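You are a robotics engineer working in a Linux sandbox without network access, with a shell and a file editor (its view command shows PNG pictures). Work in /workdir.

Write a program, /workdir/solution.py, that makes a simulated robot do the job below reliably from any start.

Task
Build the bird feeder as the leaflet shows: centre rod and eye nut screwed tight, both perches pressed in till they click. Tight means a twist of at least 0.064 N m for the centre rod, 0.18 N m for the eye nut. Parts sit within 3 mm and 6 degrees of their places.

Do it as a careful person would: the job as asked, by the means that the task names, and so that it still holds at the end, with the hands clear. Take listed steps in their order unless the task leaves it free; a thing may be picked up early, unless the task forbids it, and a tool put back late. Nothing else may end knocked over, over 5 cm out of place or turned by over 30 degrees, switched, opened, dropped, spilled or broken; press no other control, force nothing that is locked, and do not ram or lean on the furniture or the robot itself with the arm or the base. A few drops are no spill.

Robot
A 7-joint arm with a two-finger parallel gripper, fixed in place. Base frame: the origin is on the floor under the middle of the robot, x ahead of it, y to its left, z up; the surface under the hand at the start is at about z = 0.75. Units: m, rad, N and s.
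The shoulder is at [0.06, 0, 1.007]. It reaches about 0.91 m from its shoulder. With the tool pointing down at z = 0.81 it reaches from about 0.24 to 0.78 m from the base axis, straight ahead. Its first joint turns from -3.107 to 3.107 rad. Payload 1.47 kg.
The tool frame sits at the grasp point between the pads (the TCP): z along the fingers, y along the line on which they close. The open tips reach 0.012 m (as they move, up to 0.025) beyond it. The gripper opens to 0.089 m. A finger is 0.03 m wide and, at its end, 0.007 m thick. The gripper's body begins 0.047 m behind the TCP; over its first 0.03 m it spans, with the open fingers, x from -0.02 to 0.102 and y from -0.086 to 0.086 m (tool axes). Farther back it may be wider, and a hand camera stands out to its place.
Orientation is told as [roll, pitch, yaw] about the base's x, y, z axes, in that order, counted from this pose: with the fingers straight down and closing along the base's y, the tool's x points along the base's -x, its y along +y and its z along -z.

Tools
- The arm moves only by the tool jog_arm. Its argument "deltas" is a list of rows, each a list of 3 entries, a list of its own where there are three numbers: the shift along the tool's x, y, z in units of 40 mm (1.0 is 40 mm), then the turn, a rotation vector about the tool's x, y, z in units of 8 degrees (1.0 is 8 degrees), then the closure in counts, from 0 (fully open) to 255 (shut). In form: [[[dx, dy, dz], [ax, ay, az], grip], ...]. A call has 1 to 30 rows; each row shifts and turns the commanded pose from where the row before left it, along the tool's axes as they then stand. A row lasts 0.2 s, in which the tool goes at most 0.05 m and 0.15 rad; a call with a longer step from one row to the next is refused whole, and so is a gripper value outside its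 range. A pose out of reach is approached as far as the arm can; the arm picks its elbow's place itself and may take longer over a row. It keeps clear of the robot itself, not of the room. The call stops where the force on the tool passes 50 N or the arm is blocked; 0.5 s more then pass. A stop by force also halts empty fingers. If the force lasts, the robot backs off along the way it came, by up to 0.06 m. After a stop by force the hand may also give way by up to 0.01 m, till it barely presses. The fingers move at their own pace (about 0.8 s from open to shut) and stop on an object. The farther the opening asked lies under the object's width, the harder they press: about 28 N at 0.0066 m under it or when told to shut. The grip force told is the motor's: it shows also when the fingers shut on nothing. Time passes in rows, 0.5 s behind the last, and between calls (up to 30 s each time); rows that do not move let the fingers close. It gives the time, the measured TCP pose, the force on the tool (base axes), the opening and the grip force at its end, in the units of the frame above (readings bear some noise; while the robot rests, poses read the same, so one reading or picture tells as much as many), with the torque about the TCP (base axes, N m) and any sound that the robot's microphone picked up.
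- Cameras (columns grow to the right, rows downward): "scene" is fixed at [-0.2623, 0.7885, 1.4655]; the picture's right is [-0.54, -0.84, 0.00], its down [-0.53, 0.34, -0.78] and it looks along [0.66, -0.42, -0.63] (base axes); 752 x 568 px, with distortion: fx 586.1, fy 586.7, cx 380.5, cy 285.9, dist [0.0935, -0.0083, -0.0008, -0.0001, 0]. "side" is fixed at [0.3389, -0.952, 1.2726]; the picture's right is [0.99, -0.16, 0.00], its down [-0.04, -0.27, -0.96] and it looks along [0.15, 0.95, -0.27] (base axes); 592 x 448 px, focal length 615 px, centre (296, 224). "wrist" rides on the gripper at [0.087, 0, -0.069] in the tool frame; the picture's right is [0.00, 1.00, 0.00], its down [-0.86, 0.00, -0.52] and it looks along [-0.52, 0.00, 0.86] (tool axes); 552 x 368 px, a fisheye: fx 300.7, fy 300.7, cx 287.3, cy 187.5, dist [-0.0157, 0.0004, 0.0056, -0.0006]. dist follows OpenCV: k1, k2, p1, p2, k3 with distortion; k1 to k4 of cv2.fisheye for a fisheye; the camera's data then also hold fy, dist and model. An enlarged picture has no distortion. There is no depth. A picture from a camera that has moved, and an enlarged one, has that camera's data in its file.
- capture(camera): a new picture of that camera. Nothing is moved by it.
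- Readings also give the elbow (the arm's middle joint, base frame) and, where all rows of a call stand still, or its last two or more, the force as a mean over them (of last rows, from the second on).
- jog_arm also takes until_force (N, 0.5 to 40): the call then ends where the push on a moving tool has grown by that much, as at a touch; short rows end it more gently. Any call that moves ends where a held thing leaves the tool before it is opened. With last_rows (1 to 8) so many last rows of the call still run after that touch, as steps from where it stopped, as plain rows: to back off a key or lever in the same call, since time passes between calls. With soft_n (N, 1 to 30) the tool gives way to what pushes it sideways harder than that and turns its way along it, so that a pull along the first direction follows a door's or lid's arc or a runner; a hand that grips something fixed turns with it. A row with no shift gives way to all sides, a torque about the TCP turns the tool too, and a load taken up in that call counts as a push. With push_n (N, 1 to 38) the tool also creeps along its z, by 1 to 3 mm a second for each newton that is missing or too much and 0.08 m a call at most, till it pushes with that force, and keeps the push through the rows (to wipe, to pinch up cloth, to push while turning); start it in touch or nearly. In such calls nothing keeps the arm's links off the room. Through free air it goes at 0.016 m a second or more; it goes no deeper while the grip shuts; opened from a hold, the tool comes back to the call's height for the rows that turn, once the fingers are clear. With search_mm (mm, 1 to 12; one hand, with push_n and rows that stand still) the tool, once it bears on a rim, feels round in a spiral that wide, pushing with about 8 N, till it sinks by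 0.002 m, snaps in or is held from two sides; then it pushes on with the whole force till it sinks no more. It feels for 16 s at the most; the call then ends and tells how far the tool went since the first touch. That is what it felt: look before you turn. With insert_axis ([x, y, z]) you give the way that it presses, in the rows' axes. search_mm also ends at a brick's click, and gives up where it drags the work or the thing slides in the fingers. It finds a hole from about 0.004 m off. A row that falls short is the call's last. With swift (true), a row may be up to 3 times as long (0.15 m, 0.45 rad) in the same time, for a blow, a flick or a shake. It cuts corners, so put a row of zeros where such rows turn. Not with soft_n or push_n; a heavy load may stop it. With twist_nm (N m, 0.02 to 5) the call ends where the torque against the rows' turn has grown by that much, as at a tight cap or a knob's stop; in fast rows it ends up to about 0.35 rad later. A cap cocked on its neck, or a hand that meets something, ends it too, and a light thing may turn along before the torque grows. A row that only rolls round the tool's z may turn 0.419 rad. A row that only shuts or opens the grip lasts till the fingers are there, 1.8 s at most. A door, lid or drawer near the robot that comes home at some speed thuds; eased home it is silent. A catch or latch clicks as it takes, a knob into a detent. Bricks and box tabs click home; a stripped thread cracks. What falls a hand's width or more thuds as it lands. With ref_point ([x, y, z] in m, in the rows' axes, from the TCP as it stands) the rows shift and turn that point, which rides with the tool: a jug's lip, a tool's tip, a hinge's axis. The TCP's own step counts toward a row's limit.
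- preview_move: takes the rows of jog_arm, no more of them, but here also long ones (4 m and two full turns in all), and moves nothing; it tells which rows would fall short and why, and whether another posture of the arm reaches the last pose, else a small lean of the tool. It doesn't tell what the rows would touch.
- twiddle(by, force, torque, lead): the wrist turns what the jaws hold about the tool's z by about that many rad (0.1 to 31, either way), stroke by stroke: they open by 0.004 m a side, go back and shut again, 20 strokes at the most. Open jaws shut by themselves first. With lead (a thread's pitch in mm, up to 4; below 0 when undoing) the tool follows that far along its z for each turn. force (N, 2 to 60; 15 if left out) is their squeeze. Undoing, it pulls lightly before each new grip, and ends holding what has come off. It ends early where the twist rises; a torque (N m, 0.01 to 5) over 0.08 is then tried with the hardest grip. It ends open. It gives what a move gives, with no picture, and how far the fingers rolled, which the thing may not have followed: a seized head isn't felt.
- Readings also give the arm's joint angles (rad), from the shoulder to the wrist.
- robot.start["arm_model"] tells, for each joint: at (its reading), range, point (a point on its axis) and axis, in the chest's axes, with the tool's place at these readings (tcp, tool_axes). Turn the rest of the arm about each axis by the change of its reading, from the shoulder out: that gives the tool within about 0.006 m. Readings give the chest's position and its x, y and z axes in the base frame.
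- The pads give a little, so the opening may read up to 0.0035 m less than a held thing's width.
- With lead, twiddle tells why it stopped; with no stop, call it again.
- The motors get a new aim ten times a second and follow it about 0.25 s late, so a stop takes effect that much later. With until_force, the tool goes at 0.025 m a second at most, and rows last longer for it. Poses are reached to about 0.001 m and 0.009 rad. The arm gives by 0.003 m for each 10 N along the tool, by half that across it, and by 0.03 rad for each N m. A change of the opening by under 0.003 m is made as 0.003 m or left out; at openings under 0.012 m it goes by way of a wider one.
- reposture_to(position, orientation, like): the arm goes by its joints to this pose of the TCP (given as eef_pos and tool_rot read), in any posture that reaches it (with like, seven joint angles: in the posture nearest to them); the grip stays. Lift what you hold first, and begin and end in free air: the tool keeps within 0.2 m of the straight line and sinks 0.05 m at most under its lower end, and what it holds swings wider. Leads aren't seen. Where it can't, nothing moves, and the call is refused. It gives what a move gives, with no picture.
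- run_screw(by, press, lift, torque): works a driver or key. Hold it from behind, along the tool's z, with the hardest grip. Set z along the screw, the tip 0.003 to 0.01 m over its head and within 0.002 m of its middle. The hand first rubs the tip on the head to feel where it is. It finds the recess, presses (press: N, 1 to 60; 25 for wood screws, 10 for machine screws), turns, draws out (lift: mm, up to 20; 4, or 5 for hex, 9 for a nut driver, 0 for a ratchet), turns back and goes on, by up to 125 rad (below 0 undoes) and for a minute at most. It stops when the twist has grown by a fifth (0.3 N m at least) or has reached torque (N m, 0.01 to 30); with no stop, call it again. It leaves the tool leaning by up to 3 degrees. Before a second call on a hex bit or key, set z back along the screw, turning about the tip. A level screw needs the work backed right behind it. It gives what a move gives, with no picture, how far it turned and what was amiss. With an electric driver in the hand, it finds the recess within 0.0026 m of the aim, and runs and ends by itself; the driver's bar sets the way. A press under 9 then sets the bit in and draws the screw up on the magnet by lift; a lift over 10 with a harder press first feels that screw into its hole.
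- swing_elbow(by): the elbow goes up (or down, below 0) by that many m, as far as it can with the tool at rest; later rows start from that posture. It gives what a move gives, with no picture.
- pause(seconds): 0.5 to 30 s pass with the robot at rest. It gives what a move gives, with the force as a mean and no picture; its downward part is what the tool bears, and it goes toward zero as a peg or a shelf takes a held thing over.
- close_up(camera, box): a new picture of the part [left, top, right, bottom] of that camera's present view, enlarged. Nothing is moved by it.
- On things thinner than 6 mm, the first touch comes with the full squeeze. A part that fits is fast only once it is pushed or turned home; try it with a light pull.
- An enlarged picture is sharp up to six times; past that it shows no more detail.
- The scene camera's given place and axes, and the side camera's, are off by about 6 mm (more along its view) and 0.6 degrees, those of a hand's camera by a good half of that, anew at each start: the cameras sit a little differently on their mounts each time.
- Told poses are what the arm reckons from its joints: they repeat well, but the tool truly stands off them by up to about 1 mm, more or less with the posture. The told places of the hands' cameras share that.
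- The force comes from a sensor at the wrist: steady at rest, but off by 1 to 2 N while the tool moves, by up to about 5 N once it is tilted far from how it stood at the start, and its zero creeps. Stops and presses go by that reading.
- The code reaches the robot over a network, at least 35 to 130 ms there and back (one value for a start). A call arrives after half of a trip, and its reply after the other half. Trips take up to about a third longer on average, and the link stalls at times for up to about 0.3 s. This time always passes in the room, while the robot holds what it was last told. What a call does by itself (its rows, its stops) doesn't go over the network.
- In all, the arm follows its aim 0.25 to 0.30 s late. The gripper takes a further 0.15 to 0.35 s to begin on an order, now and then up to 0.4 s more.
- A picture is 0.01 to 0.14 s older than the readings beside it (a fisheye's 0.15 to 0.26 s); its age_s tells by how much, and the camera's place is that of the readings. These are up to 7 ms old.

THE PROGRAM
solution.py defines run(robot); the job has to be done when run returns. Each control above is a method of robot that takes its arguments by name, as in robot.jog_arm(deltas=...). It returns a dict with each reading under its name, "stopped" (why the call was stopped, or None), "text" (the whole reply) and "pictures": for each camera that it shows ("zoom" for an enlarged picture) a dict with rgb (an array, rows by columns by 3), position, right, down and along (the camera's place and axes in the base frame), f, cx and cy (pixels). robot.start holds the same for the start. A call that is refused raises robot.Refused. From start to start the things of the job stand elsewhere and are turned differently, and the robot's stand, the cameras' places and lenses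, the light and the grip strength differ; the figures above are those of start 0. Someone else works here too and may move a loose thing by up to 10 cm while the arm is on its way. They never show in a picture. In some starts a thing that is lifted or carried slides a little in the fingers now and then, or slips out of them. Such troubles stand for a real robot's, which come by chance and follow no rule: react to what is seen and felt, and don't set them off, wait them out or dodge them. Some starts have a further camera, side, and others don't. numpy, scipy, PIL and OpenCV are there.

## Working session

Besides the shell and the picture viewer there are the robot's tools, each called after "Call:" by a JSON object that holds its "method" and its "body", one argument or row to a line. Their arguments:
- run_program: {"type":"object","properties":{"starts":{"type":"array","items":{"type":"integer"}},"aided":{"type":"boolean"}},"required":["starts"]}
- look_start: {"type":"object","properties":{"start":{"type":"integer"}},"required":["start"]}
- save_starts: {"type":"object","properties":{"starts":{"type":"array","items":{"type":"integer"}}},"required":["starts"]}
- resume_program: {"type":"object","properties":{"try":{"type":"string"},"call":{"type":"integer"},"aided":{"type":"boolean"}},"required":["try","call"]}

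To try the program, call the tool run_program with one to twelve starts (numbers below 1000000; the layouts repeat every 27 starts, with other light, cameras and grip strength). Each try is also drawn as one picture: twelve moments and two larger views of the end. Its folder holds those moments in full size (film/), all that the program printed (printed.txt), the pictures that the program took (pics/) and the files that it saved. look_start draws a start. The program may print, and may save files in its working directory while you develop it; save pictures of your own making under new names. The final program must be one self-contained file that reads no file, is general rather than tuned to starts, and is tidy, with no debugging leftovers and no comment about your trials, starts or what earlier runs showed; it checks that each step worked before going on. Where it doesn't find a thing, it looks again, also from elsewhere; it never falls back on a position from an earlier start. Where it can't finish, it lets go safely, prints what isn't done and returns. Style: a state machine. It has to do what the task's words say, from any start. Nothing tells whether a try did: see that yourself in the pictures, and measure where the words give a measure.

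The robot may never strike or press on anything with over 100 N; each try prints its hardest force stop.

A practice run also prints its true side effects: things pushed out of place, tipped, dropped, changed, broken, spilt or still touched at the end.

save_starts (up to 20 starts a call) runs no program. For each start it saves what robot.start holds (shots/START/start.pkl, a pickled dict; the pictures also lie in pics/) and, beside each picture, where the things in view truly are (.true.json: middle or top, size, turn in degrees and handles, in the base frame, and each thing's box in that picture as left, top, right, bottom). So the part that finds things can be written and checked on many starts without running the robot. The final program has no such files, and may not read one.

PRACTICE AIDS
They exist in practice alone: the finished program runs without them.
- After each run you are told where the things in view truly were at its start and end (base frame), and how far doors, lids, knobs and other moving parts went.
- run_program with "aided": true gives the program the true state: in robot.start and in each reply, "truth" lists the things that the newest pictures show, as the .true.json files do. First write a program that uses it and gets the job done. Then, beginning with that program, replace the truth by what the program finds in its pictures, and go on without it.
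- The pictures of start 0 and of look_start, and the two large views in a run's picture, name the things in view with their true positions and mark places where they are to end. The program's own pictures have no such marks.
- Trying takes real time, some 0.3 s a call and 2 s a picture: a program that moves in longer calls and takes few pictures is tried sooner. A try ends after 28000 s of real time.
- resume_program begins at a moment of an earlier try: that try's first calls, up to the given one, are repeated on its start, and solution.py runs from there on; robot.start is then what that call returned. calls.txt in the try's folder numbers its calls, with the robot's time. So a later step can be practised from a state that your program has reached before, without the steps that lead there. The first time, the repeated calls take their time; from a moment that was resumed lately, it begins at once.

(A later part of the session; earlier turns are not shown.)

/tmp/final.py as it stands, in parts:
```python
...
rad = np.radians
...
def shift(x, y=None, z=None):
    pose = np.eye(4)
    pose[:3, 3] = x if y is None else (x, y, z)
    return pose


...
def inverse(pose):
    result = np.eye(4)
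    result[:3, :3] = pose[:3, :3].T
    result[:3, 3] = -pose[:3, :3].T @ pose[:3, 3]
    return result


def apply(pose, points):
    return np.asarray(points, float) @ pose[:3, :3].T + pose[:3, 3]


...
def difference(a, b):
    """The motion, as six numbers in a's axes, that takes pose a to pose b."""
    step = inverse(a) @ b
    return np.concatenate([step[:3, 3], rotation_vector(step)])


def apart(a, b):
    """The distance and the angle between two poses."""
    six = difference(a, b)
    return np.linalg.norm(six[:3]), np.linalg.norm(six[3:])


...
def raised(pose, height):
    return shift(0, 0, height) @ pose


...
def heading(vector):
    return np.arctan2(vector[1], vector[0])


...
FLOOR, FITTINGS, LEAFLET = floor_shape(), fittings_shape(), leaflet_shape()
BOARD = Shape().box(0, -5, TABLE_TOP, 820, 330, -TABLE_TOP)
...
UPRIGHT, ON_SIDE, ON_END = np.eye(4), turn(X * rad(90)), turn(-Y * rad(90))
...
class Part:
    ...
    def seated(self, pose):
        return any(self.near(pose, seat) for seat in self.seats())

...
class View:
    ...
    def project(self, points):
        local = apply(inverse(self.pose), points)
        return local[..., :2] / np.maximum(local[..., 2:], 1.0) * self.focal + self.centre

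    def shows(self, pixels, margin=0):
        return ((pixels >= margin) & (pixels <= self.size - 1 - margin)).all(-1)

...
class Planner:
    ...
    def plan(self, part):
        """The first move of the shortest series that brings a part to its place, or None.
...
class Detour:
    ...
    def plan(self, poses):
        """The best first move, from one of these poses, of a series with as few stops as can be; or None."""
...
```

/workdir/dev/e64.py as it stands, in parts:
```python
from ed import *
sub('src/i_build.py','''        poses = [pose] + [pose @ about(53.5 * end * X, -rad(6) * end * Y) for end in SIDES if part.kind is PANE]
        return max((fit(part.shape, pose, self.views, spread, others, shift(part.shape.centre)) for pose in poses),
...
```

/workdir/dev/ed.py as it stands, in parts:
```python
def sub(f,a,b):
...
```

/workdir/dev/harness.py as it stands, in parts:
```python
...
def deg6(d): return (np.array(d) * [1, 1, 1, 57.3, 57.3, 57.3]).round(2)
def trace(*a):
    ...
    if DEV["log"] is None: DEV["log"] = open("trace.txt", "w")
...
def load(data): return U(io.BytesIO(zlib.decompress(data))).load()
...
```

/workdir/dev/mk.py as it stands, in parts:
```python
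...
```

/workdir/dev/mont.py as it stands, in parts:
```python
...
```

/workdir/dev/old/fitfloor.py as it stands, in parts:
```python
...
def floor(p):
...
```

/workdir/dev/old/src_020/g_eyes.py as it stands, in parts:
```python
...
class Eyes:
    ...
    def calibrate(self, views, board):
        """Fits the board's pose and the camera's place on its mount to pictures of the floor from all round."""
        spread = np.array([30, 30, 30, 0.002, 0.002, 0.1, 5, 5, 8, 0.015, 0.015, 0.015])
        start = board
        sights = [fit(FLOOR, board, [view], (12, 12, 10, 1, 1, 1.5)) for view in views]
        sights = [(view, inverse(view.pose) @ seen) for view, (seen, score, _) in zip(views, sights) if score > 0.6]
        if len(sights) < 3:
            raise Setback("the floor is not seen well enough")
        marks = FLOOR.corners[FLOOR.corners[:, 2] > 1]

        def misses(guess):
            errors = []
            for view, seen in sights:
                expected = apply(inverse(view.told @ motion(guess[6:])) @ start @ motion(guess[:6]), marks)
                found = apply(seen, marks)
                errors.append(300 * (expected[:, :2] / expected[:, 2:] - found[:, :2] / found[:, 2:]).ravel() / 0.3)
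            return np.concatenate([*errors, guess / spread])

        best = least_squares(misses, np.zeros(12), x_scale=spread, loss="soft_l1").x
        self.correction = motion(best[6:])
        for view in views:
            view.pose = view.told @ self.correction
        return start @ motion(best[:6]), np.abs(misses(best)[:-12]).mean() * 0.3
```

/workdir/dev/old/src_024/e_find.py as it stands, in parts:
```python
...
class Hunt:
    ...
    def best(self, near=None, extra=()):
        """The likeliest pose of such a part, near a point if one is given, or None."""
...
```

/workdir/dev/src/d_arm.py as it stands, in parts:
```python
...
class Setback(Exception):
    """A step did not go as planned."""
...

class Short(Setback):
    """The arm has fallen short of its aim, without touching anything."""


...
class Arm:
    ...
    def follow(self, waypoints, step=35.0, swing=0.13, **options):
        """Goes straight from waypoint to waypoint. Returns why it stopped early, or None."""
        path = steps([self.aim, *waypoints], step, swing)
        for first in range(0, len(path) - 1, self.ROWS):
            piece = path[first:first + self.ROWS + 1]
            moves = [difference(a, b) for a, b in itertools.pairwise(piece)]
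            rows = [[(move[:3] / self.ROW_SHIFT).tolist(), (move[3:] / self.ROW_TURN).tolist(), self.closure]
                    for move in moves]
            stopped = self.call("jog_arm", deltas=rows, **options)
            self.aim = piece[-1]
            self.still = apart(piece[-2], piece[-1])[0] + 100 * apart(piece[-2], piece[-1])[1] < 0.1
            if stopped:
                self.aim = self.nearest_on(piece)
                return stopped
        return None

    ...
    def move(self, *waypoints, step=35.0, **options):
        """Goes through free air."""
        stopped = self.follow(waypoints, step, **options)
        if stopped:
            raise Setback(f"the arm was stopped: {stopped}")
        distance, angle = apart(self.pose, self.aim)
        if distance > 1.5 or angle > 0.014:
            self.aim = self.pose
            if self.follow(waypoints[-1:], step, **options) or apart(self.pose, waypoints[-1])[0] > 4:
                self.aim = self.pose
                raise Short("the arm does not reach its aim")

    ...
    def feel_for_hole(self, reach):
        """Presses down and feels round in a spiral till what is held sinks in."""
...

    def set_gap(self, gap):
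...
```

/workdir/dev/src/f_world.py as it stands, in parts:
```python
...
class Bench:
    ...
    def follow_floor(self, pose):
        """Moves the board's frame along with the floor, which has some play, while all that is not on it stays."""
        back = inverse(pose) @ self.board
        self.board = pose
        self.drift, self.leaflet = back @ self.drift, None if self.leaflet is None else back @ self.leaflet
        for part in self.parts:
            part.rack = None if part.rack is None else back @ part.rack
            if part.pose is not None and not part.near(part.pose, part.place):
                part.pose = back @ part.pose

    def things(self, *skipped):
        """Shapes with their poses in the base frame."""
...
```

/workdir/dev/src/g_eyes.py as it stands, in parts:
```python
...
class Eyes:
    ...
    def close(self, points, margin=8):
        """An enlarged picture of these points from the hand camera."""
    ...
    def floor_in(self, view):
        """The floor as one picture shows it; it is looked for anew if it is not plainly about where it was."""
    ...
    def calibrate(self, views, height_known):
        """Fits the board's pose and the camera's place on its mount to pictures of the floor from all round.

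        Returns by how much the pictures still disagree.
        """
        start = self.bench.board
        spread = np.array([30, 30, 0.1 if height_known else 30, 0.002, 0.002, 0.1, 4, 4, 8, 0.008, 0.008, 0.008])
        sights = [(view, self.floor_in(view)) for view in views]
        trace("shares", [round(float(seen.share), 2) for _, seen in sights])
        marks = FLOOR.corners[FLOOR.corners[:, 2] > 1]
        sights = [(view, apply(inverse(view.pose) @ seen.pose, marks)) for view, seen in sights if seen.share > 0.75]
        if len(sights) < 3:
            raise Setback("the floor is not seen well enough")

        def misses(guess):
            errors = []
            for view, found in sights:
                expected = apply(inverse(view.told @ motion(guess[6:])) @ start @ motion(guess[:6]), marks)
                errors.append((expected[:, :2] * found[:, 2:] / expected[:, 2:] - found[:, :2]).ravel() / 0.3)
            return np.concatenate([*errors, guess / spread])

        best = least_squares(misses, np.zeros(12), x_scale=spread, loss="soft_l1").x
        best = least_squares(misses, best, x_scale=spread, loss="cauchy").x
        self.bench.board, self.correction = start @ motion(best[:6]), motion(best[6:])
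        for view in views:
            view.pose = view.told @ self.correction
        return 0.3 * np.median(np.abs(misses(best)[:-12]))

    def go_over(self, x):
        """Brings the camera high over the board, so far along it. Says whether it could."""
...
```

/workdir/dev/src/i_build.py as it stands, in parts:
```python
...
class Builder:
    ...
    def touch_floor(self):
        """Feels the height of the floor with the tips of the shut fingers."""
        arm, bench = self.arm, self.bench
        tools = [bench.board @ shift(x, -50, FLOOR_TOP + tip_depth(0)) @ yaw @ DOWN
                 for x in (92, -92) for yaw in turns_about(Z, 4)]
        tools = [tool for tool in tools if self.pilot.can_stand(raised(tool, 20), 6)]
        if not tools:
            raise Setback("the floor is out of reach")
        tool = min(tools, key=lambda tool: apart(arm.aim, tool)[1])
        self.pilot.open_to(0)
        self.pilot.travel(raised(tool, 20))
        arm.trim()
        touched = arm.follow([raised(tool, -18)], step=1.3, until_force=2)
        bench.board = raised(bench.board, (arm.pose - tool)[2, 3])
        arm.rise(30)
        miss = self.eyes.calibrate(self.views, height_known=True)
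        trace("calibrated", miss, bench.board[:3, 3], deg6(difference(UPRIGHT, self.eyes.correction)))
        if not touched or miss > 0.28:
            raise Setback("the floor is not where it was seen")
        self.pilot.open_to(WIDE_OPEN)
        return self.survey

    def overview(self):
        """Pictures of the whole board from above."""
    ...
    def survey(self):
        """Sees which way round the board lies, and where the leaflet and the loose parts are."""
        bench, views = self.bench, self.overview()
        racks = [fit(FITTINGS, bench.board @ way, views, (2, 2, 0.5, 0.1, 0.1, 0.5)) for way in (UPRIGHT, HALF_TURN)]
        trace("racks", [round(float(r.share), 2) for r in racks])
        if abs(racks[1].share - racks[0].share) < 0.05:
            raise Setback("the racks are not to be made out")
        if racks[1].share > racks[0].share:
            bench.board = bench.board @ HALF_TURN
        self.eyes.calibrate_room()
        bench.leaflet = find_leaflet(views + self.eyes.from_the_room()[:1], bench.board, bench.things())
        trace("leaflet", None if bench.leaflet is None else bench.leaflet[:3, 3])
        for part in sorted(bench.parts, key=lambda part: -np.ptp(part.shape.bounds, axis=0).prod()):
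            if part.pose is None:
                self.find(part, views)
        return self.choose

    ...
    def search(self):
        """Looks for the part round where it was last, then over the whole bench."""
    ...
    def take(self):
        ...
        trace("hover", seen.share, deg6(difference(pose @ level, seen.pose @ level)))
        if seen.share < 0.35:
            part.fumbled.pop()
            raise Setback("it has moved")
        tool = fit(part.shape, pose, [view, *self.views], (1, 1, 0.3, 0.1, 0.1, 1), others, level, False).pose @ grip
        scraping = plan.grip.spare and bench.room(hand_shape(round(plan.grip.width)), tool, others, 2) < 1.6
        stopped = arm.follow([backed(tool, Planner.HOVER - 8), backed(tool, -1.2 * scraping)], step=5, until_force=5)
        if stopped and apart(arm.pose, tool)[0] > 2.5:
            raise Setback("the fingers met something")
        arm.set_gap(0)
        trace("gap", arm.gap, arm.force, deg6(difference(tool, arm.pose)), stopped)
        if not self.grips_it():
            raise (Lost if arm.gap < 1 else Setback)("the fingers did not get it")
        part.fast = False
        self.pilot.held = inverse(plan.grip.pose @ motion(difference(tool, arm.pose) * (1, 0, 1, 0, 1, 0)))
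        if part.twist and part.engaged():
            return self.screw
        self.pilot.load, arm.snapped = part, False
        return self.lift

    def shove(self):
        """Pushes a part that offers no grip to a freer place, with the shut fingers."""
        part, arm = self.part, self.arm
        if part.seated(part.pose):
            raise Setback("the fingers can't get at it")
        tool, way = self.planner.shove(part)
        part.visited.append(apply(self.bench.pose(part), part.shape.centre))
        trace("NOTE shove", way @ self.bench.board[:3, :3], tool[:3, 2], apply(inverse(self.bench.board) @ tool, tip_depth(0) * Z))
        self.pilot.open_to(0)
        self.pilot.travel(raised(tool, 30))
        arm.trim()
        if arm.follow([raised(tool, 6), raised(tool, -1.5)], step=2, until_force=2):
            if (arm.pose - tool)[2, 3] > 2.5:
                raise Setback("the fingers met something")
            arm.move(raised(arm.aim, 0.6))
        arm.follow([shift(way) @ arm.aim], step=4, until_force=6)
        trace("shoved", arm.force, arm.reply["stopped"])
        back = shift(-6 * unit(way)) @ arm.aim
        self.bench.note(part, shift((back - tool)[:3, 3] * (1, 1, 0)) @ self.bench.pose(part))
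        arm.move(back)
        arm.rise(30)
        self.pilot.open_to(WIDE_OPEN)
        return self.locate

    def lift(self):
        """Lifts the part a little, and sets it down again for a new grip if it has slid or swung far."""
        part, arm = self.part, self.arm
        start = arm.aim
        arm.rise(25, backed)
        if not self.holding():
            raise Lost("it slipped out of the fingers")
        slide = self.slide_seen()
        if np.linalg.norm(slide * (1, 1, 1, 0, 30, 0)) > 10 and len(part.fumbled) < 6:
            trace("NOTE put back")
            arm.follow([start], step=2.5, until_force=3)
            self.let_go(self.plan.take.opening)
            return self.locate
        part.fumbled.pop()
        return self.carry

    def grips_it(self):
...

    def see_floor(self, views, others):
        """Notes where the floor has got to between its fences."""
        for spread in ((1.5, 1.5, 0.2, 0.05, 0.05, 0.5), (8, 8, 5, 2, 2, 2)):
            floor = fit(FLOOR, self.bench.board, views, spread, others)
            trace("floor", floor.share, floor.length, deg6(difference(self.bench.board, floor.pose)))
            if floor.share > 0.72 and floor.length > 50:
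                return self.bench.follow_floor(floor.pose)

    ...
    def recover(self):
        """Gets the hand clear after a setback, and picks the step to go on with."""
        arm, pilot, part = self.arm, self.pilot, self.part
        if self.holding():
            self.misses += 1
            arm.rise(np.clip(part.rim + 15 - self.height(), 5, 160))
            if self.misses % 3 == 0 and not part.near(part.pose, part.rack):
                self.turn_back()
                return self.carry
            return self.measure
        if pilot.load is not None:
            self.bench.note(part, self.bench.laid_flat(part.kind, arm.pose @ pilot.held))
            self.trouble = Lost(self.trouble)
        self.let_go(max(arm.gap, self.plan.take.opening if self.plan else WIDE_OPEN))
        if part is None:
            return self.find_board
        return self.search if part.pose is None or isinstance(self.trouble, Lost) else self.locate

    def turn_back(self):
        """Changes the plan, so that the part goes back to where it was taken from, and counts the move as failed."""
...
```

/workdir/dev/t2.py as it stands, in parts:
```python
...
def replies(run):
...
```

```bash
cd /workdir/dev; cat > t3.py <<'E'
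import re,glob,os
for f in sorted(glob.glob('/workdir/runs/0[34]*/trace.txt')):
    L=open(f).read().splitlines(); d=os.path.dirname(f)
    for i,l in enumerate(L):
        if 'put back' in l:
            j=max(k for k in range(i) if '] t=' in L[k]); c=int(re.search(r'\[(\d+)\]',L[j])[1]); name=L[j].split('lift')[1]
            sl=re.findall(r'\[([^\]]*)\]',L[i-1])[1].split()
            R={int(x.split()[0]):x for x in open(d+'/replies.txt') if x.split()[0].isdigit()}
            pos=lambda x:[float(v)*1000 for v in re.search(r'eef_pos: \[(.*?)\]',x)[1].split(',')]
            p0=pos(R[c]); k=next(k for k in range(c+1,c+12) if "'until_force': 3" in R[k]); p1=pos(R[k])
            rot=re.search(r'tool_rot: \[(.*?)\]',R[c])[1]
            nxt=[x for x in L[i+1:i+5] if 'moved' in x or 'SETBACK' in x][0].strip()[:60]
            print(os.path.basename(d),c,name,sl[0],sl[2],sl[4],'| stop',[round(b-a,1) for a,b in zip(p0,p1)],'|',nxt)
E
python3 t3.py
```

```text
030_start1104 331  second pane -0.21 18.68 -0.02 | stop [0.2, 0.3, 18.5] | SETBACK it is not where it was
032_start2704 312  first pane 3.49 12.06 0.28 | stop [0.2, 0.3, -0.1] | moved [-0.05 -0.17 -0.1  -0.    0.03 -0.08]
034_start2713 379  second pane 0.37 21.66 5.92 | stop [0.0, 0.6, 25.3] | moved [ 4.87  0.72  4.81  0.59 -5.82  0.12]
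034_start2719 737  second trough board -5.4 10.33 4.01 | stop [-0.5, 0.2, 0.4] | moved [-0.15 -0.26  0.06  0.    0.    0.1 ]
034_start2720 279  first pane -2.09 13.82 -0.17 | stop [0.2, -0.3, 12.5] | moved [ 1.81 -1.15  9.69 -2.88 -2.74  0.41]
036_start2719 737  second pane 8.29 9.96 -8.08 | stop [-0.4, 0.2, 10.9] | moved [ 0.02 -0.03 -0.25  0.04 -0.04 -0.34]
036_start2719 760  second pane 9.47 3.4 -8.07 | stop [0.0, 0.1, 0.5] | moved [-0.2  -1.51 -2.69 -1.41  0.36 -1.59]
038_start2720 784  first trough board -8.17 7.94 -0.12 | stop [0.3, 0.2, -0.1] | moved [ 0.44 -0.2   0.12  0.01  0.02  0.04]
041_start5402 321  first pane 0.34 14.86 0.03 | stop [-0.1, 0.8, 14.0] | moved [ 0.82 -2.82  0.2   0.   -0.    0.52]
042_start5405 456  second trough board -5.7 18.24 9.49 | stop [0.0, -0.7, -0.1] | moved [ 0.09 -0.58 -0.38  0.   -0.01 -0.38]
042_start5405 476  second trough board 7.54 13.57 -3.28 | stop [0.4, -0.6, 0.5] | moved [ 0.35  0.02  0.27  0.   -0.    0.09]
042_start5405 523  second trough board -7.89 13.87 2.59 | stop [-0.6, 0.5, 0.2] | moved [ 0.74  0.11 -0.15 -0.   -0.01  0.07]
042_start5405 543  second trough board 3.79 11.15 -2.83 | stop [0.3, -0.1, 0.5] | moved [-0.12 -0.13 -0.25 -0.   -0.02  0.24]
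042_start5412 450  second trough board -7.98 16.26 6.24 | stop [0.6, 0.4, 1.1] | moved [-0.65  0.12  0.1   0.    0.01  0.05]
042_start5412 474  second trough board 2.66 22.57 -2.34 | stop [0.1, -0.2, 0.4] | moved [-0.27  0.01 -0.29  0.    0.02  0.29]
045_start5416 296  first pane 1.38 -10.44 0.2 | stop [-2.0, -0.7, 8.6] | SETBACK it is not where it was
048_start5423 451  second trough board -8.62 13.66 2.37 | stop [-0.4, 0.7, -0.1] | moved [-0.14  0.48  0.09  0.   -0.    0.11]
048_start5423 473  second trough board 6.99 13.08 -0.86 | stop [0.4, -0.5, 0.2] | moved [ 0.52 -0.09 -0.48  0.    0.02 -0.18]
048_start8117 404  second trough board -7.12 8.43 -0.05 | stop [-0.1, 0.0, 0.6] | moved [ 0.14  0.03  0.06  0.   -0.01  0.1 ]
048_start8122 324  first pane 10.24 13.74 -1.63 | stop [-1.0, -0.4, 9.6] | SETBACK it is not where it was
```

```bash
cd /workdir/dev; cat > t3.py <<'E'
from core import *
out=[]
for d in sorted(glob.glob('/workdir/runs/04[128]*'))+sorted(glob.glob('/workdir/runs/034*')):
    m=[]
    for f in sorted(glob.glob(d+'/ck_*_choose.bin')):
        try: b=load(open(f,'rb').read())[0]
        except Exception: continue
        x=difference(UPRIGHT,b.bench.drift); m.append((np.linalg.norm(x[:2]),abs(x[2]),np.degrees(np.linalg.norm(x[3:]))))
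    if m: print(os.path.basename(d)[-4:],np.max(m,0).round(1),end=' | ')
E
python3 t3.py
```

```text
2724 [1.6 0.5 0.5] | 5400 [1.2 0.4 0.7] | 5401 [1.5 0.3 0.2] | 5402 [1.4 0.4 0.3] | 5403 [1.3 0.4 0.5] | 5404 [1.2 0.2 0.7] | 5419 [1.4 0.4 0.4] | 5420 [1.7 0.6 0.2] | 5405 [1.6 0.3 0.1] | 5406 [1.7 0.3 0.2] | 5407 [0.7 0.3 0.7] | 5408 [1.8 0.2 0.1] | 5409 [2.  0.4 0.3] | 5410 [1.7 0.4 0.3] | 5411 [1.9 0.4 0.3] | 5412 [2.1 0.4 0.2] | 5423 [1.5 0.6 0.3] | 5424 [1.8 0.3 0.6] | 5425 [1.3 0.4 0.1] | 5426 [0.9 0.4 0.6] | 8116 [1.4 0.4 0.3] | 8117 [1.7 0.4 0.2] | 8118 [1.3 0.3 0.3] | 8122 [2.1 0.3 0.2] | 2711 [1.7 0.3 1.1] | 2713 [2.  0.5 0.1] | 2714 [1.6 0.3 0.2] | 2717 [1.8 0.6 0.5] | 2718 [1.7 0.5 0.1] | 2719 [0.7 0.5 0.7] | 2720 [1.3 0.3 0.1] | 2722 [1.6 0.3 0.5] | 
```

```bash
cd /workdir/dev; cat > e1.py <<'E'
from ed import *
sub('src/d_arm.py','''class Short(Setback):''','''class Knock(Setback):
    """The hand has met something that it was not meant to."""


class Short(Setback):''')
sub('src/d_arm.py','''        stopped = self.follow(waypoints, step, **options)
        if stopped:
            raise Setback(f"the arm was stopped: {stopped}")''','''        stopped = self.follow(waypoints, step, **options)
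        if stopped:
            raise Knock(f"the arm was stopped: {stopped}")''')
sub('src/d_arm.py','''        if stopped:
            raise Setback(f"the arm was stopped: {stopped}")
        return True''','''        if stopped:
            raise Knock(f"the arm was stopped: {stopped}")
        return True''')
sub('src/f_world.py','''        """Moves the board's frame along with the floor, which has some play, while all that is not on it stays."""
        back = inverse(pose) @ self.board
        self.board = pose
        self.drift, self.leaflet = back @ self.drift, None if self.leaflet is None else back @ self.leaflet
        for part in self.parts:''','''        """Moves the board's frame along with the floor.

        Within the floor's play all that is not on it stays; beyond that, the whole board is taken to have moved.
        """
        back = inverse(pose) @ self.board
        self.board, self.leaflet = pose, None if self.leaflet is None else back @ self.leaflet
        if np.greater(apart(back @ self.drift, UPRIGHT), (3.5, rad(1.6))).any():
            trace("NOTE board moved", deg6(difference(back @ self.drift, UPRIGHT)))
            back = inverse(self.drift)
        self.drift = back @ self.drift
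        for part in self.parts:''')
sub('src/g_eyes.py','''        sights = [(view, self.floor_in(view)) for view in views]
''','''        sights = [(view, self.floor_in(view)) for view in views if view.shows(view.project(start[:3, 3]))]
''')
sub('src/i_build.py','''        """Sees which way round the board lies, and where the leaflet and the loose parts are."""
        bench, views = self.bench, self.overview()
''','''        """Sees how exactly the board is turned, which way round it lies, and where the leaflet and loose parts are."""
        bench, views = self.bench, self.overview()
        miss = self.eyes.calibrate(self.views + views, height_known=True)
        trace("calibrated", miss, bench.board[:3, 3], np.degrees(heading(bench.board[:3, 0])), deg6(difference(UPRIGHT, self.eyes.correction)))
''')
sub('src/i_build.py','''            raise Setback("the fingers met something")
        arm.set_gap(0)
        trace("gap", arm.gap, arm.force, deg6(difference(tool, arm.pose)), stopped)
        if not self.grips_it():
            raise (Lost if arm.gap < 1 else Setback)("the fingers did not get it")
        part.fast = False''','''            raise Knock("the fingers met something")
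        self.shut_on_it()
        trace("gap", arm.gap, arm.force, deg6(difference(tool, arm.pose)), stopped)
        part.fast = False''')
sub('src/i_build.py','''    def shove(self):
''','''    def shut_on_it(self):
        """Grips the part. A wide grip is tried first, so that fingers that miss it do not drag other things along."""
        width = self.plan.grip.width
        for gap in [width - 9] * (width > 25) + [0]:
            self.arm.set_gap(gap)
            if not self.grips_it():
                trace("gap", self.arm.gap, self.arm.force)
                raise (Lost if self.arm.gap < 1 else Knock)("the fingers did not get it")

    def shove(self):
''')
sub('src/i_build.py','''                raise Setback("the fingers met something")
            arm.move(raised(arm.aim, 0.6))''','''                raise Knock("the fingers met something")
            arm.move(raised(arm.aim, 0.6))''')
sub('src/i_build.py','''            raise Setback("the fingers met something")
        arm.follow([shift(0.6''','''            raise Knock("the fingers met something")
        arm.follow([shift(0.6''')
sub('src/i_build.py','''            arm.follow([start], step=2.5, until_force=3)
''','''            arm.follow([start], step=2.5, until_force=3)
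            if part.seated(part.pose) and (arm.pose - start)[2, 3] > 4:
                trace("on the rim", (arm.pose - start)[:3, 3])
                arm.feel_for_hole(3)
                trace("felt", (arm.pose - start)[:3, 3], arm.reply["stopped"])
''')
sub('src/i_build.py','''    def see_floor(self, views, others):
        """Notes where the floor has got to between its fences."""
        for spread in ((1.5, 1.5, 0.2, 0.05, 0.05, 0.5), (8, 8, 5, 2, 2, 2)):
''','''    def see_floor(self, views, others, far=False):
        """Notes where the floor has got to, between its fences or farther off."""
        for spread in [(1.5, 1.5, 0.2, 0.05, 0.05, 0.5), (8, 8, 5, 2, 2, 2)] + [(30, 30, 0.5, 0.1, 0.1, 5)] * far:
''')
sub('src/i_build.py','''        return self.search if part.pose is None or isinstance(self.trouble, Lost) else self.locate

''','''        if part.pose is None or isinstance(self.trouble, Lost):
            return self.search
        return self.review if isinstance(self.trouble, Knock) else self.locate

    def review(self):
        """Looks whether a knock has moved the board."""
        if self.eyes.go_over(0):
            view = self.eyes.close(apply(self.bench.board, FLOOR.corners), 40)
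            self.see_floor([view], self.bench.things(FLOOR, BOARD), far=True)
        return self.locate

''')
E
python3 e1.py && ./mk.py && ./strip.py /tmp/final.py; cat ed.py; sed -n 70,100p harness.py
```

```text
leftover 491         likeness = max(np.trace(place[:3, :3].T @ pose[:3, :3] @ twin[:3, :3]) for twin in self.twins)
unused local survey {'miss'}
undefined set()
2764 lines
def sub(f,a,b):
    f='/workdir/dev/'+f; s=open(f).read(); assert s.count(a)==1,(f,a,s.count(a)); open(f,'w').write(s.replace(a,b))
def cut(f,a,b,new):
    f='/workdir/dev/'+f; s=open(f).read(); i=s.index(a); j=s.index(b,i) if b else len(s); open(f,'w').write(s[:i]+new+s[j:])
    try:
        b.work(state)
    except SystemExit: pass
    except Exception: trace(traceback.format_exc()[-1200:]); print("CRASH")
    trace("end", b.arm.reply["clock"])
```

```bash
cd /workdir/dev; cat > e1.py <<'E'
from ed import *
sub('src/g_eyes.py','''        """Fits the board's pose and the camera's place on its mount to pictures of the floor from all round.

        Returns by how much the pictures still disagree.
        """''','''        """Fits the board's pose and the camera's place on its mount to pictures of the floor from all round."""''')
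sub('src/g_eyes.py','''        return 0.3 * np.median(np.abs(misses(best)[:-12]))
''','''        trace("calibrated", 0.3 * np.median(np.abs(misses(best)[:-12])), self.bench.board[:3, 3], np.degrees(heading(self.bench.board[:3, 0])), deg6(best[6:]))
        if height_known and np.median(np.abs(misses(best)[:-12])) > 0.95:
            raise Setback("the pictures of the floor do not agree")
''')
sub('src/i_build.py','''        miss = self.eyes.calibrate(self.views, height_known=True)
        trace("calibrated", miss, bench.board[:3, 3], deg6(difference(UPRIGHT, self.eyes.correction)))
        if not touched or miss > 0.28:
            raise Setback("the floor is not where it was seen")
''','''        if not touched:
            raise Setback("the floor is not where it was seen")
        self.eyes.calibrate(self.views, height_known=True)
''')
sub('src/i_build.py','''        miss = self.eyes.calibrate(self.views + views, height_known=True)
        trace("calibrated", miss, bench.board[:3, 3], np.degrees(heading(bench.board[:3, 0])), deg6(difference(UPRIGHT, self.eyes.correction)))
''','''        self.eyes.calibrate(self.views + views, height_known=True)
''')
E
python3 e1.py && ./strip.py /tmp/final.py; cat noside.py; ./mk.py noside.py; cat sb.py
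```

```text
leftover 491         likeness = max(np.trace(place[:3, :3].T @ pose[:3, :3] @ twin[:3, :3]) for twin in self.twins)
undefined set()
2762 lines

_init = Proxy.__init__
def _no_side(s, robot):
    _init(s, robot); s.start = {**robot.start, "pictures": {k: v for k, v in robot.start["pictures"].items() if k != "side"}}
Proxy.__init__ = _no_side
import re,sys,glob
for d in sorted(sum([glob.glob(f'/workdir/runs/{r}*') for r in sys.argv[1:]],[])):
    head=''; out=[]; last=None
    for l in open(d+'/trace.txt'):
        m=re.match(r'\s+\[(\d+)\] t=(\d+) (\w+) (.*)',l)
        if m: head=f'{m.group(1)} {m.group(3)} {m.group(4)}'
        elif re.search('SETBACK|GIVE UP|thud|crack|Error|NOTE',l):
            if (l,head.split()[1:])!=last: out.append(head+': '+l.strip()[:90])
            last=(l,head.split()[1:])
    print(d.split('/')[-1],l.strip(),*out,sep='\n   ')
```

Call:
{"method": "run_program", "body": {
  "starts": [8122,8100,8101,8102,8103,8104]
}}

```text
start 8122: the program ran to its end; ended at 1560 s after 921 calls; force stops 0; side effects: none; picture: runs/050_start8122/film.png
truly, at the start (base frame, m): seed wedge middle [0.032, 0.452, 0.78], turned 132.0 degrees; gable wall middle [0.159, 0.548, 0.82], turned -45.0 degrees; clear pane middle [0.253, 0.585, 0.796], turned -45.0 degrees; trough board middle [0.52, 0.011, 0.78], turned -45.0 degrees; seed cup middle [0.576, 0.366, 0.778], turned -121.0 degrees; gable wall middle [0.216, 0.491, 0.82], turned 135.0 degrees; clear pane middle [0.281, 0.614, 0.796], turned -45.0 degrees; trough board middle [0.548, 0.039, 0.78], turned -45.0 degrees; seed cup middle [0.503, -0.07, 0.766], turned -44.0 degrees; feeder roof middle [0.721, 0.214, 0.79], turned 43.0 degrees; centre rod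 middle [0.205, 0.368, 0.835], turned -45.0 degrees; perch middle [0.59, 0.067, 0.775], turned -45.0 degrees; perch middle [0.616, 0.093, 0.775], turned -45.0 degrees; eye nut middle [0.126, 0.335, 0.761], turned -169.0 degrees; feeder floor middle [0.403, 0.318, 0.778], turned -45.0 degrees; feeder project board middle [0.4, 0.315, 0.764], turned -45.0 degrees
truly, at the end (base frame, m): seed wedge middle [0.403, 0.318, 0.786], turned -45.0 degrees; gable wall middle [0.363, 0.357, 0.822], turned -45.0 degrees; clear pane middle [0.426, 0.342, 0.824], turned -45.0 degrees; trough board middle [0.361, 0.276, 0.782], turned 135.0 degrees; seed cup middle [0.469, 0.252, 0.784], turned -90.0 degrees; gable wall middle [0.443, 0.278, 0.822], turned 135.0 degrees; clear pane middle [0.378, 0.294, 0.824], turned -45.0 degrees; trough board middle [0.445, 0.359, 0.782], turned 135.0 degrees; seed cup middle [0.338, 0.384, 0.784], turned 30.0 degrees; feeder roof middle [0.403, 0.317, 0.872], turned -45.0 degrees; centre rod middle [0.403, 0.318, 0.842], turned -45.0 degrees; perch middle [0.344, 0.258, 0.793], turned -45.0 degrees; perch middle [0.463, 0.377, 0.793], turned -45.0 degrees; eye nut middle [0.403, 0.318, 0.925], turned 81.0 degrees; feeder floor middle [0.403, 0.318, 0.778], turned -45.0 degrees; feeder project board middle [0.4, 0.315, 0.764], turned -45.0 degrees
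Centre rod: tight at 0.17 N m.
Second pane: it does not go in.
Second pane: the walls lean apart.
First perch: it has clicked.
Second perch: it has clicked.
Eye nut: tight at 0.26 N m.
The bird feeder is built.

start 8100: the program ran to its end; ended at 1516 s after 893 calls; force stops 0; side effects: none; picture: runs/050_start8100/film.png
truly, at the start (base frame, m): seed wedge middle [0.185, 0.66, 0.78], turned -163.0 degrees; gable wall middle [0.23, 0.619, 0.82], turned -45.0 degrees; clear pane middle [0.324, 0.656, 0.796], turned -45.0 degrees; trough board middle [0.59, 0.081, 0.78], turned -45.0 degrees; seed cup middle [0.56, 0.256, 0.778], turned 34.0 degrees; gable wall middle [0.286, 0.562, 0.82], turned 135.0 degrees; clear pane middle [0.352, 0.684, 0.796], turned -45.0 degrees; trough board middle [0.619, 0.11, 0.78], turned -45.0 degrees; seed cup middle [0.503, 0.565, 0.778], turned 60.0 degrees; feeder roof middle [0.776, 0.214, 0.79], turned 148.0 degrees; centre rod middle [0.276, 0.438, 0.835], turned -45.0 degrees; perch middle [0.661, 0.138, 0.775], turned -45.0 degrees; perch middle [0.687, 0.163, 0.775], turned -45.0 degrees; eye nut middle [0.215, 0.424, 0.769], turned -27.0 degrees; feeder floor middle [0.474, 0.389, 0.778], turned -45.0 degrees; feeder project board middle [0.47, 0.385, 0.764], turned -45.0 degrees
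truly, at the end (base frame, m): seed wedge middle [0.474, 0.388, 0.786], turned -45.0 degrees; gable wall middle [0.434, 0.428, 0.822], turned -45.0 degrees; clear pane middle [0.498, 0.413, 0.824], turned -45.0 degrees; trough board middle [0.432, 0.346, 0.782], turned -45.0 degrees; seed cup middle [0.408, 0.454, 0.784], turned -149.0 degrees; gable wall middle [0.514, 0.348, 0.822], turned 135.0 degrees; clear pane middle [0.451, 0.364, 0.824], turned -45.0 degrees; trough board middle [0.516, 0.429, 0.782], turned -45.0 degrees; seed cup middle [0.54, 0.322, 0.784], turned 102.0 degrees; feeder roof middle [0.474, 0.388, 0.872], turned -45.0 degrees; centre rod middle [0.474, 0.388, 0.842], turned -32.0 degrees; perch middle [0.414, 0.329, 0.793], turned -45.0 degrees; perch middle [0.533, 0.447, 0.793], turned 135.0 degrees; eye nut middle [0.474, 0.388, 0.925], turned 63.0 degrees; feeder floor middle [0.474, 0.388, 0.778], turned -45.0 degrees; feeder project board middle [0.47, 0.385, 0.764], turned -45.0 degrees
Centre rod: tight at 0.18 N m.
First perch: it has clicked.
Second perch: it has clicked.
Eye nut: tight at 0.28 N m.
The bird feeder is built.

start 8101: the program ran to its end; ended at 1786 s after 877 calls; force stops 0; side effects: none; picture: runs/050_start8101/film.png
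truly, at the start (base frame, m): seed wedge middle [0.374, 0.527, 0.78], turned -133.0 degrees; gable wall middle [0.159, 0.548, 0.82], turned -45.0 degrees; clear pane middle [0.253, 0.585, 0.796], turned -45.0 degrees; trough board middle [0.52, 0.011, 0.78], turned -45.0 degrees; seed cup middle [0.299, 0.228, 0.778], turned -150.0 degrees; gable wall middle [0.216, 0.491, 0.82], turned 135.0 degrees; clear pane middle [0.281, 0.614, 0.796], turned -45.0 degrees; trough board middle [0.548, 0.039, 0.78], turned -45.0 degrees; seed cup middle [0.631, 0.374, 0.767], turned -45.0 degrees; feeder roof middle [0.655, 0.189, 0.79], turned -45.0 degrees; centre rod middle [0.205, 0.368, 0.835], turned -45.0 degrees; perch middle [0.59, 0.067, 0.775], turned -45.0 degrees; perch middle [0.616, 0.093, 0.775], turned -45.0 degrees; eye nut middle [0.351, 0.186, 0.771], turned 160.0 degrees
truly, at the end (base frame, m): seed wedge middle [0.403, 0.319, 0.786], turned 135.0 degrees; gable wall middle [0.363, 0.359, 0.822], turned -45.0 degrees; clear pane middle [0.427, 0.343, 0.824], turned -45.0 degrees; trough board middle [0.52, 0.011, 0.78], turned -45.0 degrees; seed cup middle [0.299, 0.228, 0.778], turned -150.0 degrees; gable wall middle [0.442, 0.28, 0.822], turned 135.0 degrees; clear pane middle [0.279, 0.522, 0.772], turned -45.0 degrees; trough board middle [0.548, 0.039, 0.78], turned -45.0 degrees; seed cup middle [0.631, 0.374, 0.767], turned -45.0 degrees; feeder roof middle [0.655, 0.189, 0.79], turned -45.0 degrees; centre rod middle [0.403, 0.32, 0.842], turned -45.0 degrees; perch middle [0.59, 0.067, 0.775], turned -45.0 degrees; perch middle [0.616, 0.093, 0.775], turned -45.0 degrees; eye nut middle [0.349, 0.188, 0.769], turned 160.0 degrees; feeder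 leaflet middle [0.563, 0.624, 0.883], turned -49.0 degrees; feeder floor middle [0.403, 0.32, 0.778], turned -45.0 degrees
Feeder floor: the floor is not seen well enough.
Centre rod: tight at 0.18 N m.
Second pane: it slipped out of the fingers.
Second pane: it slipped out of the fingers.
Second pane: it slipped out of the fingers.
Second pane: it does not come to its place.
Second pane: given up.
Not done: second pane, first trough board, second trough board, first seed cup, second seed cup, first perch, second perch, roof, eye nut.

start 8102: the program ran to its end; ended at 1635 s after 1003 calls; force stops 0; side effects: none; picture: runs/050_start8102/film.png
truly, at the start (base frame, m): seed wedge middle [0.057, 0.665, 0.78], turned -140.0 degrees; gable wall middle [0.088, 0.619, 0.82], turned -45.0 degrees; clear pane middle [0.182, 0.656, 0.796], turned -45.0 degrees; trough board middle [0.449, 0.081, 0.78], turned -45.0 degrees; seed cup middle [0.322, 0.195, 0.778], turned -165.0 degrees; gable wall middle [0.145, 0.562, 0.82], turned 135.0 degrees; clear pane middle [0.211, 0.684, 0.796], turned -45.0 degrees; trough board middle [0.477, 0.11, 0.78], turned -45.0 degrees; seed cup middle [0.502, 0.506, 0.766], turned 139.0 degrees; feeder roof middle [0.649, 0.266, 0.79], turned 51.0 degrees; centre rod middle [0.134, 0.438, 0.835], turned -45.0 degrees; perch middle [0.52, 0.138, 0.775], turned -45.0 degrees; perch middle [0.545, 0.163, 0.775], turned -45.0 degrees; eye nut middle [0.525, 0.441, 0.758], turned 55.0 degrees; feeder floor middle [0.332, 0.389, 0.778], turned -45.0 degrees; feeder project board middle [0.329, 0.385, 0.764], turned -45.0 degrees
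truly, at the end (base frame, m): seed wedge middle [0.332, 0.389, 0.786], turned 135.0 degrees; gable wall middle [0.292, 0.429, 0.822], turned -45.0 degrees; clear pane middle [0.356, 0.414, 0.824], turned 135.0 degrees; trough board middle [0.29, 0.347, 0.782], turned 135.0 degrees; seed cup middle [0.266, 0.456, 0.784], turned 57.0 degrees; gable wall middle [0.371, 0.349, 0.822], turned 135.0 degrees; clear pane middle [0.307, 0.366, 0.824], turned 135.0 degrees; trough board middle [0.374, 0.43, 0.782], turned 135.0 degrees; seed cup middle [0.397, 0.322, 0.784], turned -135.0 degrees; feeder roof middle [0.332, 0.389, 0.872], turned 135.0 degrees; centre rod middle [0.332, 0.389, 0.842], turned -90.0 degrees; perch middle [0.272, 0.33, 0.793], turned 135.0 degrees; perch middle [0.391, 0.448, 0.793], turned 135.0 degrees; eye nut middle [0.332, 0.389, 0.925], turned 80.0 degrees; feeder floor middle [0.332, 0.389, 0.778], turned -45.0 degrees; feeder project board middle [0.329, 0.385, 0.764], turned -45.0 degrees
Centre rod: tight at 0.13 N m.
Seed wedge: the fingers met something.
First perch: it has clicked.
Second perch: it has clicked.
Eye nut: tight at 0.26 N m.
The bird feeder is built.

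start 8103: the program ran to its end; ended at 1399 s after 826 calls; force stops 0; side effects: none; picture: runs/050_start8103/film.png
truly, at the start (base frame, m): seed wedge middle [0.24, 0.325, 0.78], turned -43.0 degrees; gable wall middle [0.088, 0.689, 0.82], turned -45.0 degrees; clear pane middle [0.182, 0.727, 0.796], turned -45.0 degrees; trough board middle [0.449, 0.152, 0.78], turned -45.0 degrees; seed cup middle [0.332, 0.227, 0.778], turned -138.0 degrees; gable wall middle [0.145, 0.633, 0.82], turned 135.0 degrees; clear pane middle [0.211, 0.755, 0.796], turned -45.0 degrees; trough board middle [0.477, 0.18, 0.78], turned -45.0 degrees; seed cup middle [0.385, 0.284, 0.778], turned -45.0 degrees; feeder roof middle [0.585, 0.33, 0.79], turned -45.0 degrees; centre rod middle [0.134, 0.509, 0.835], turned -45.0 degrees; perch middle [0.52, 0.209, 0.775], turned -45.0 degrees; perch middle [0.545, 0.234, 0.775], turned -45.0 degrees; eye nut middle [-0.05, 0.619, 0.769], turned -67.0 degrees
truly, at the end (base frame, m): seed wedge middle [0.332, 0.46, 0.786], turned 134.0 degrees; gable wall middle [0.293, 0.501, 0.822], turned -46.0 degrees; clear pane middle [0.356, 0.485, 0.824], turned 135.0 degrees; trough board middle [0.29, 0.419, 0.782], turned 135.0 degrees; seed cup middle [0.398, 0.393, 0.784], turned -135.0 degrees; gable wall middle [0.371, 0.421, 0.822], turned 135.0 degrees; clear pane middle [0.308, 0.436, 0.824], turned 135.0 degrees; trough board middle [0.374, 0.502, 0.782], turned 135.0 degrees; seed cup middle [0.266, 0.527, 0.784], turned -43.0 degrees; feeder roof middle [0.331, 0.461, 0.872], turned 135.0 degrees; centre rod middle [0.332, 0.46, 0.842], turned -50.0 degrees; perch middle [0.272, 0.401, 0.793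], turned 135.0 degrees; perch middle [0.392, 0.519, 0.793], turned 135.0 degrees; eye nut middle [0.332, 0.46, 0.925], turned 73.0 degrees; feeder floor middle [0.332, 0.46, 0.778], turned -45.0 degrees; feeder project board middle [0.329, 0.456, 0.764], turned -45.0 degrees
Centre rod: tight at 0.17 N m.
First perch: it has clicked.
Second perch: it has clicked.
Eye nut: tight at 0.28 N m.
The bird feeder is built.

start 8104: the program ran to its end; ended at 1769 s after 1105 calls; force stops 0; side effects: none; picture: runs/050_start8104/film.png
truly, at the start (base frame, m): seed wedge middle [0.175, 0.488, 0.78], turned -67.0 degrees; gable wall middle [0.23, 0.619, 0.82], turned -45.0 degrees; clear pane middle [0.324, 0.656, 0.796], turned -45.0 degrees; trough board middle [0.59, 0.081, 0.78], turned -45.0 degrees; seed cup middle [0.405, 0.234, 0.778], turned -13.0 degrees; gable wall middle [0.286, 0.562, 0.82], turned 135.0 degrees; clear pane middle [0.352, 0.684, 0.796], turned -45.0 degrees; trough board middle [0.619, 0.11, 0.78], turned -45.0 degrees; seed cup middle [0.593, -0.012, 0.766], turned -43.0 degrees; feeder roof middle [0.805, 0.22, 0.79], turned -114.0 degrees; centre rod middle [0.276, 0.438, 0.835], turned -45.0 degrees; perch middle [0.661, 0.138, 0.775], turned -45.0 degrees; perch middle [0.687, 0.163, 0.775], turned -45.0 degrees; eye nut middle [0.416, 0.622, 0.769], turned -146.0 degrees; feeder floor middle [0.474, 0.389, 0.778], turned -45.0 degrees; feeder project board middle [0.47, 0.385, 0.764], turned -45.0 degrees
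truly, at the end (base frame, m): seed wedge middle [0.473, 0.389, 0.786], turned -46.0 degrees; gable wall middle [0.434, 0.429, 0.822], turned -46.0 degrees; clear pane middle [0.497, 0.413, 0.824], turned -46.0 degrees; trough board middle [0.431, 0.347, 0.782], turned 134.0 degrees; seed cup middle [0.539, 0.322, 0.784], turned 58.0 degrees; gable wall middle [0.513, 0.348, 0.822], turned 134.0 degrees; clear pane middle [0.45, 0.365, 0.824], turned -46.0 degrees; trough board middle [0.516, 0.43, 0.782], turned 134.0 degrees; seed cup middle [0.408, 0.455, 0.784], turned 90.0 degrees; feeder roof middle [0.473, 0.389, 0.872], turned -46.0 degrees; centre rod middle [0.474, 0.389, 0.842], turned -16.0 degrees; perch middle [0.414, 0.33, 0.793], turned -46.0 degrees; perch middle [0.534, 0.447, 0.793], turned -46.0 degrees; eye nut middle [0.474, 0.389, 0.925], turned -14.0 degrees; feeder floor middle [0.474, 0.389, 0.778], turned -46.0 degrees; feeder project board middle [0.47, 0.385, 0.764], turned -45.0 degrees
Centre rod: tight at 0.13 N m.
First pane: it does not go in.
First pane: the walls lean apart.
Second pane: it slipped out of the fingers.
Second trough board: it slipped out of the fingers.
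First perch: it has clicked.
Second perch: it has clicked.
Roof: it slipped out of the fingers.
Roof: it slipped out of the fingers.
Eye nut: tight at 0.36 N m.
The bird feeder is built.
```

```bash
cd /workdir/dev; python3 sb.py 050 | cut -c1-150; grep -h calibrated ../runs/050*/trace.txt | cut -c1-110
```

```text
050_start8100
   end 1515.50
   58 lift centre rod: NOTE put back
   281 measure second gable wall: NOTE mended True [-56.72  -0.36   5.9 ]
   409 lift first trough board: NOTE put back
   440 measure first trough board: NOTE mended True [ 0.22 59.19 10.84]
   481 lift second trough board: NOTE put back
050_start8101
   end 1786.30
   0 calibrate : NOTE turned over [-1.09 -1.28  1.09  2.17  1.04  1.77  1.54] [0.62 0.15 0.   1.55 0.   1.4
   0 calibrate : SETBACK the floor is not seen well enough
   334 carry second pane: heard: thud
   334 carry second pane: SETBACK it slipped out of the fingers
   357 shove second pane: NOTE shove [ 41.51 -11.21  -0.01] [ 0.  0. -1.] [-306.19   81.04   15.06]
   382 shove second pane: NOTE shove [-13.46 -13.41  -0.  ] [ 0.  0. -1.] [-182.79  103.99    1.1 ]
   402 shove second pane: NOTE shove [ -0.06 -31.    -0.02] [ 0.  0. -1.] [-232.61   99.44   16.65]
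   423 shove second pane: NOTE shove [ 15.45 -26.88  -0.02] [ 0.  0. -1.] [-262.13  107.06   16.36]
   446 shove second pane: NOTE shove [ 38.81 -38.97  -0.03] [ 0.  0. -1.] [-279.32  104.56   15.06]
   465 shove second pane: NOTE shove [ 47.28 -47.47  -0.04] [ 0.  0. -1.] [-277.24  103.5    16.47]
   483 shove second pane: NOTE shove [ -0.09 -43.    -0.02] [ 0.  0. -1.] [-231.73   98.02   15.16]
   502 shove second pane: NOTE shove [-13.46 -13.41  -0.  ] [ 0.34 -0.   -0.94] [-177.31  108.1     2.57]
   522 take second pane: SETBACK it slipped out of the fingers
   552 shove second pane: NOTE shove [89.98 89.62  0.03] [ 0.  0. -1.] [-249.02   46.84   14.79]
   571 shove second pane: NOTE shove [ 33.38 -58.09  -0.04] [ 0.  0. -1.] [-262.22  115.37   14.76]
   592 shove second pane: NOTE shove [-11.21 -41.51  -0.02] [ 0.  0. -1.] [-221.07  102.41   15.61]
   611 shove second pane: NOTE shove [-14.34 -53.1   -0.03] [ 0.  0. -1.] [-221.67   98.42   15.58]
   638 lift second pane: SETBACK it slipped out of the fingers
   661 shove second pane: NOTE shove [-43.     0.09   0.01] [ 0.  0. -1.] [-156.29   59.33    0.46]
   681 shove second pane: NOTE shove [-43.     0.09   0.01] [ 0.  0. -1.] [-156.22   59.1     3.33]
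   700 shove second pane: NOTE shove [-43.     0.09   0.01] [ 0.  0. -1.] [-156.51   59.21    3.88]
   719 shove second pane: NOTE shove [-43.     0.09   0.01] [-0.24  0.24 -0.94] [-162.47   59.03    2.65]
   737 shove second pane: NOTE shove [-43.     0.09   0.01] [ 0.  0. -1.] [-156.8    59.2     0.64]
   756 shove second pane: NOTE shove [-43.     0.09   0.01] [ 0.  0. -1.] [-156.97   59.02    0.51]
   775 shove second pane: NOTE shove [-43.     0.09   0.01] [ 0.  0. -1.] [-156.83   59.31    0.41]
   794 shove second pane: NOTE shove [-43.     0.09   0.01] [ 0.  0. -1.] [-156.59   59.38    0.54]
   813 shove second pane: NOTE shove [ 27.41 -47.69  -0.03] [ 0.  0. -1.] [-261.87  111.07   14.98]
   833 shove second pane: NOTE shove [-16.47  -9.47  -0.  ] [ 0.  0. -1.] [-160.81   95.92    0.69]
   855 shove second pane: NOTE shove [ 38.81 -38.97  -0.03] [ 0.  0. -1.] [-291.41  104.12   14.98]
   875 take second pane: SETBACK it does not come to its place
   875 give_up second pane: GIVE UP
050_start8102
   end 1635.40
   143 take seed wedge: SETBACK the fingers met something
   386 lift first trough board: NOTE put back
   447 lift second trough board: NOTE put back
050_start8103
   end 1399.00
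050_start8104
   end 1769.00
   183 lift first gable wall: NOTE put back
   217 measure first gable wall: NOTE mended True [56.14 -0.63  6.02]
   318 slide_in first pane: SETBACK it does not go in
   326 measure first pane: NOTE mended True [-0.12 34.05 32.09]
   355 check_walls first pane: SETBACK the walls lean apart
   422 slide_in second pane: SETBACK it slipped out of the fingers
   551 carry second trough board: heard: thud
   551 carry second trough board: SETBACK it slipped out of the fingers
   791 carry roof: SETBACK it slipped out of the fingers
   828 lift roof: SETBACK it slipped out of the fingers
050_start8122
   end 1560.20
   336 slide_in second pane: SETBACK it does not go in
   378 check_walls second pane: SETBACK the walls lean apart
    calibrated 0.07 [474.03 387.82 762.04] -44.75 [-0.98 -0.75  1.48 -0.18  0.05  0.11]
    calibrated 0.08 [474.03 387.82 762.06] -44.74 [-1.   -0.75  1.47 -0.19  0.05  0.1 ]
    calibrated 0.10 [474.07 387.83 762.08] -45.02 [-0.57 -0.75  1.47 -0.19 -0.02  0.37]
    calibrated 0.10 [402.26 318.2  761.98] -45.11 [ 3.61 -0.11  0.06  0.37  0.03  0.17]
    calibrated 0.10 [402.3  318.17 762.47] -45.10 [ 3.56  0.19 -0.39  0.39  0.04  0.16]
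    calibrated 0.10 [402.25 318.24 762.43] -44.89 [ 2.9   0.81 -0.5   0.49  0.16 -0.02]
    calibrated 0.08 [332.8  388.87 762.24] -45.06 [ 1.04 -0.76  0.55 -0.02  0.07 -0.13]
    calibrated 0.09 [332.8  388.88 762.19] -45.05 [ 0.99 -0.77  0.61 -0.02  0.08 -0.14]
    calibrated 0.07 [332.79 388.86 762.19] -45.14 [ 1.21 -0.73  0.62 -0.01  0.04 -0.06]
    calibrated 0.05 [332.58 459.96 761.47] -45.06 [ 3.53 -1.19  0.29 -0.17  0.01 -0.09]
    calibrated 0.08 [332.61 459.95 762.36] -45.04 [ 3.54 -0.58 -0.56 -0.13  0.01 -0.11]
    calibrated 0.08 [332.64 459.93 762.33] -44.93 [ 3.45 -0.5  -0.44 -0.12  0.02 -0.22]
    calibrated 0.10 [473.95 388.44 762.55] -45.34 [-1.97  2.94  5.45 -0.03 -0.6   0.35]
    calibrated 0.10 [473.94 388.46 762.49] -45.37 [-1.89  2.92  5.51 -0.03 -0.61  0.38]
    calibrated 0.15 [473.81 388.34 762.45] -45.04 [-2.55  3.19  5.48  0.03 -0.49  0.07]
    calibrated 0.16 [402.63 316.58 762.68] -44.13 [-1.35  3.27  7.51 -0.12  0.68 -0.61]
    calibrated 0.17 [402.66 316.73 761.55] -44.61 [ 0.11  2.25  8.72 -0.2   0.44 -0.22]
    calibrated 0.18 [402.65 316.71 761.56] -45.17 [ 0.76  2.74  8.56 -0.13  0.3   0.31]
```

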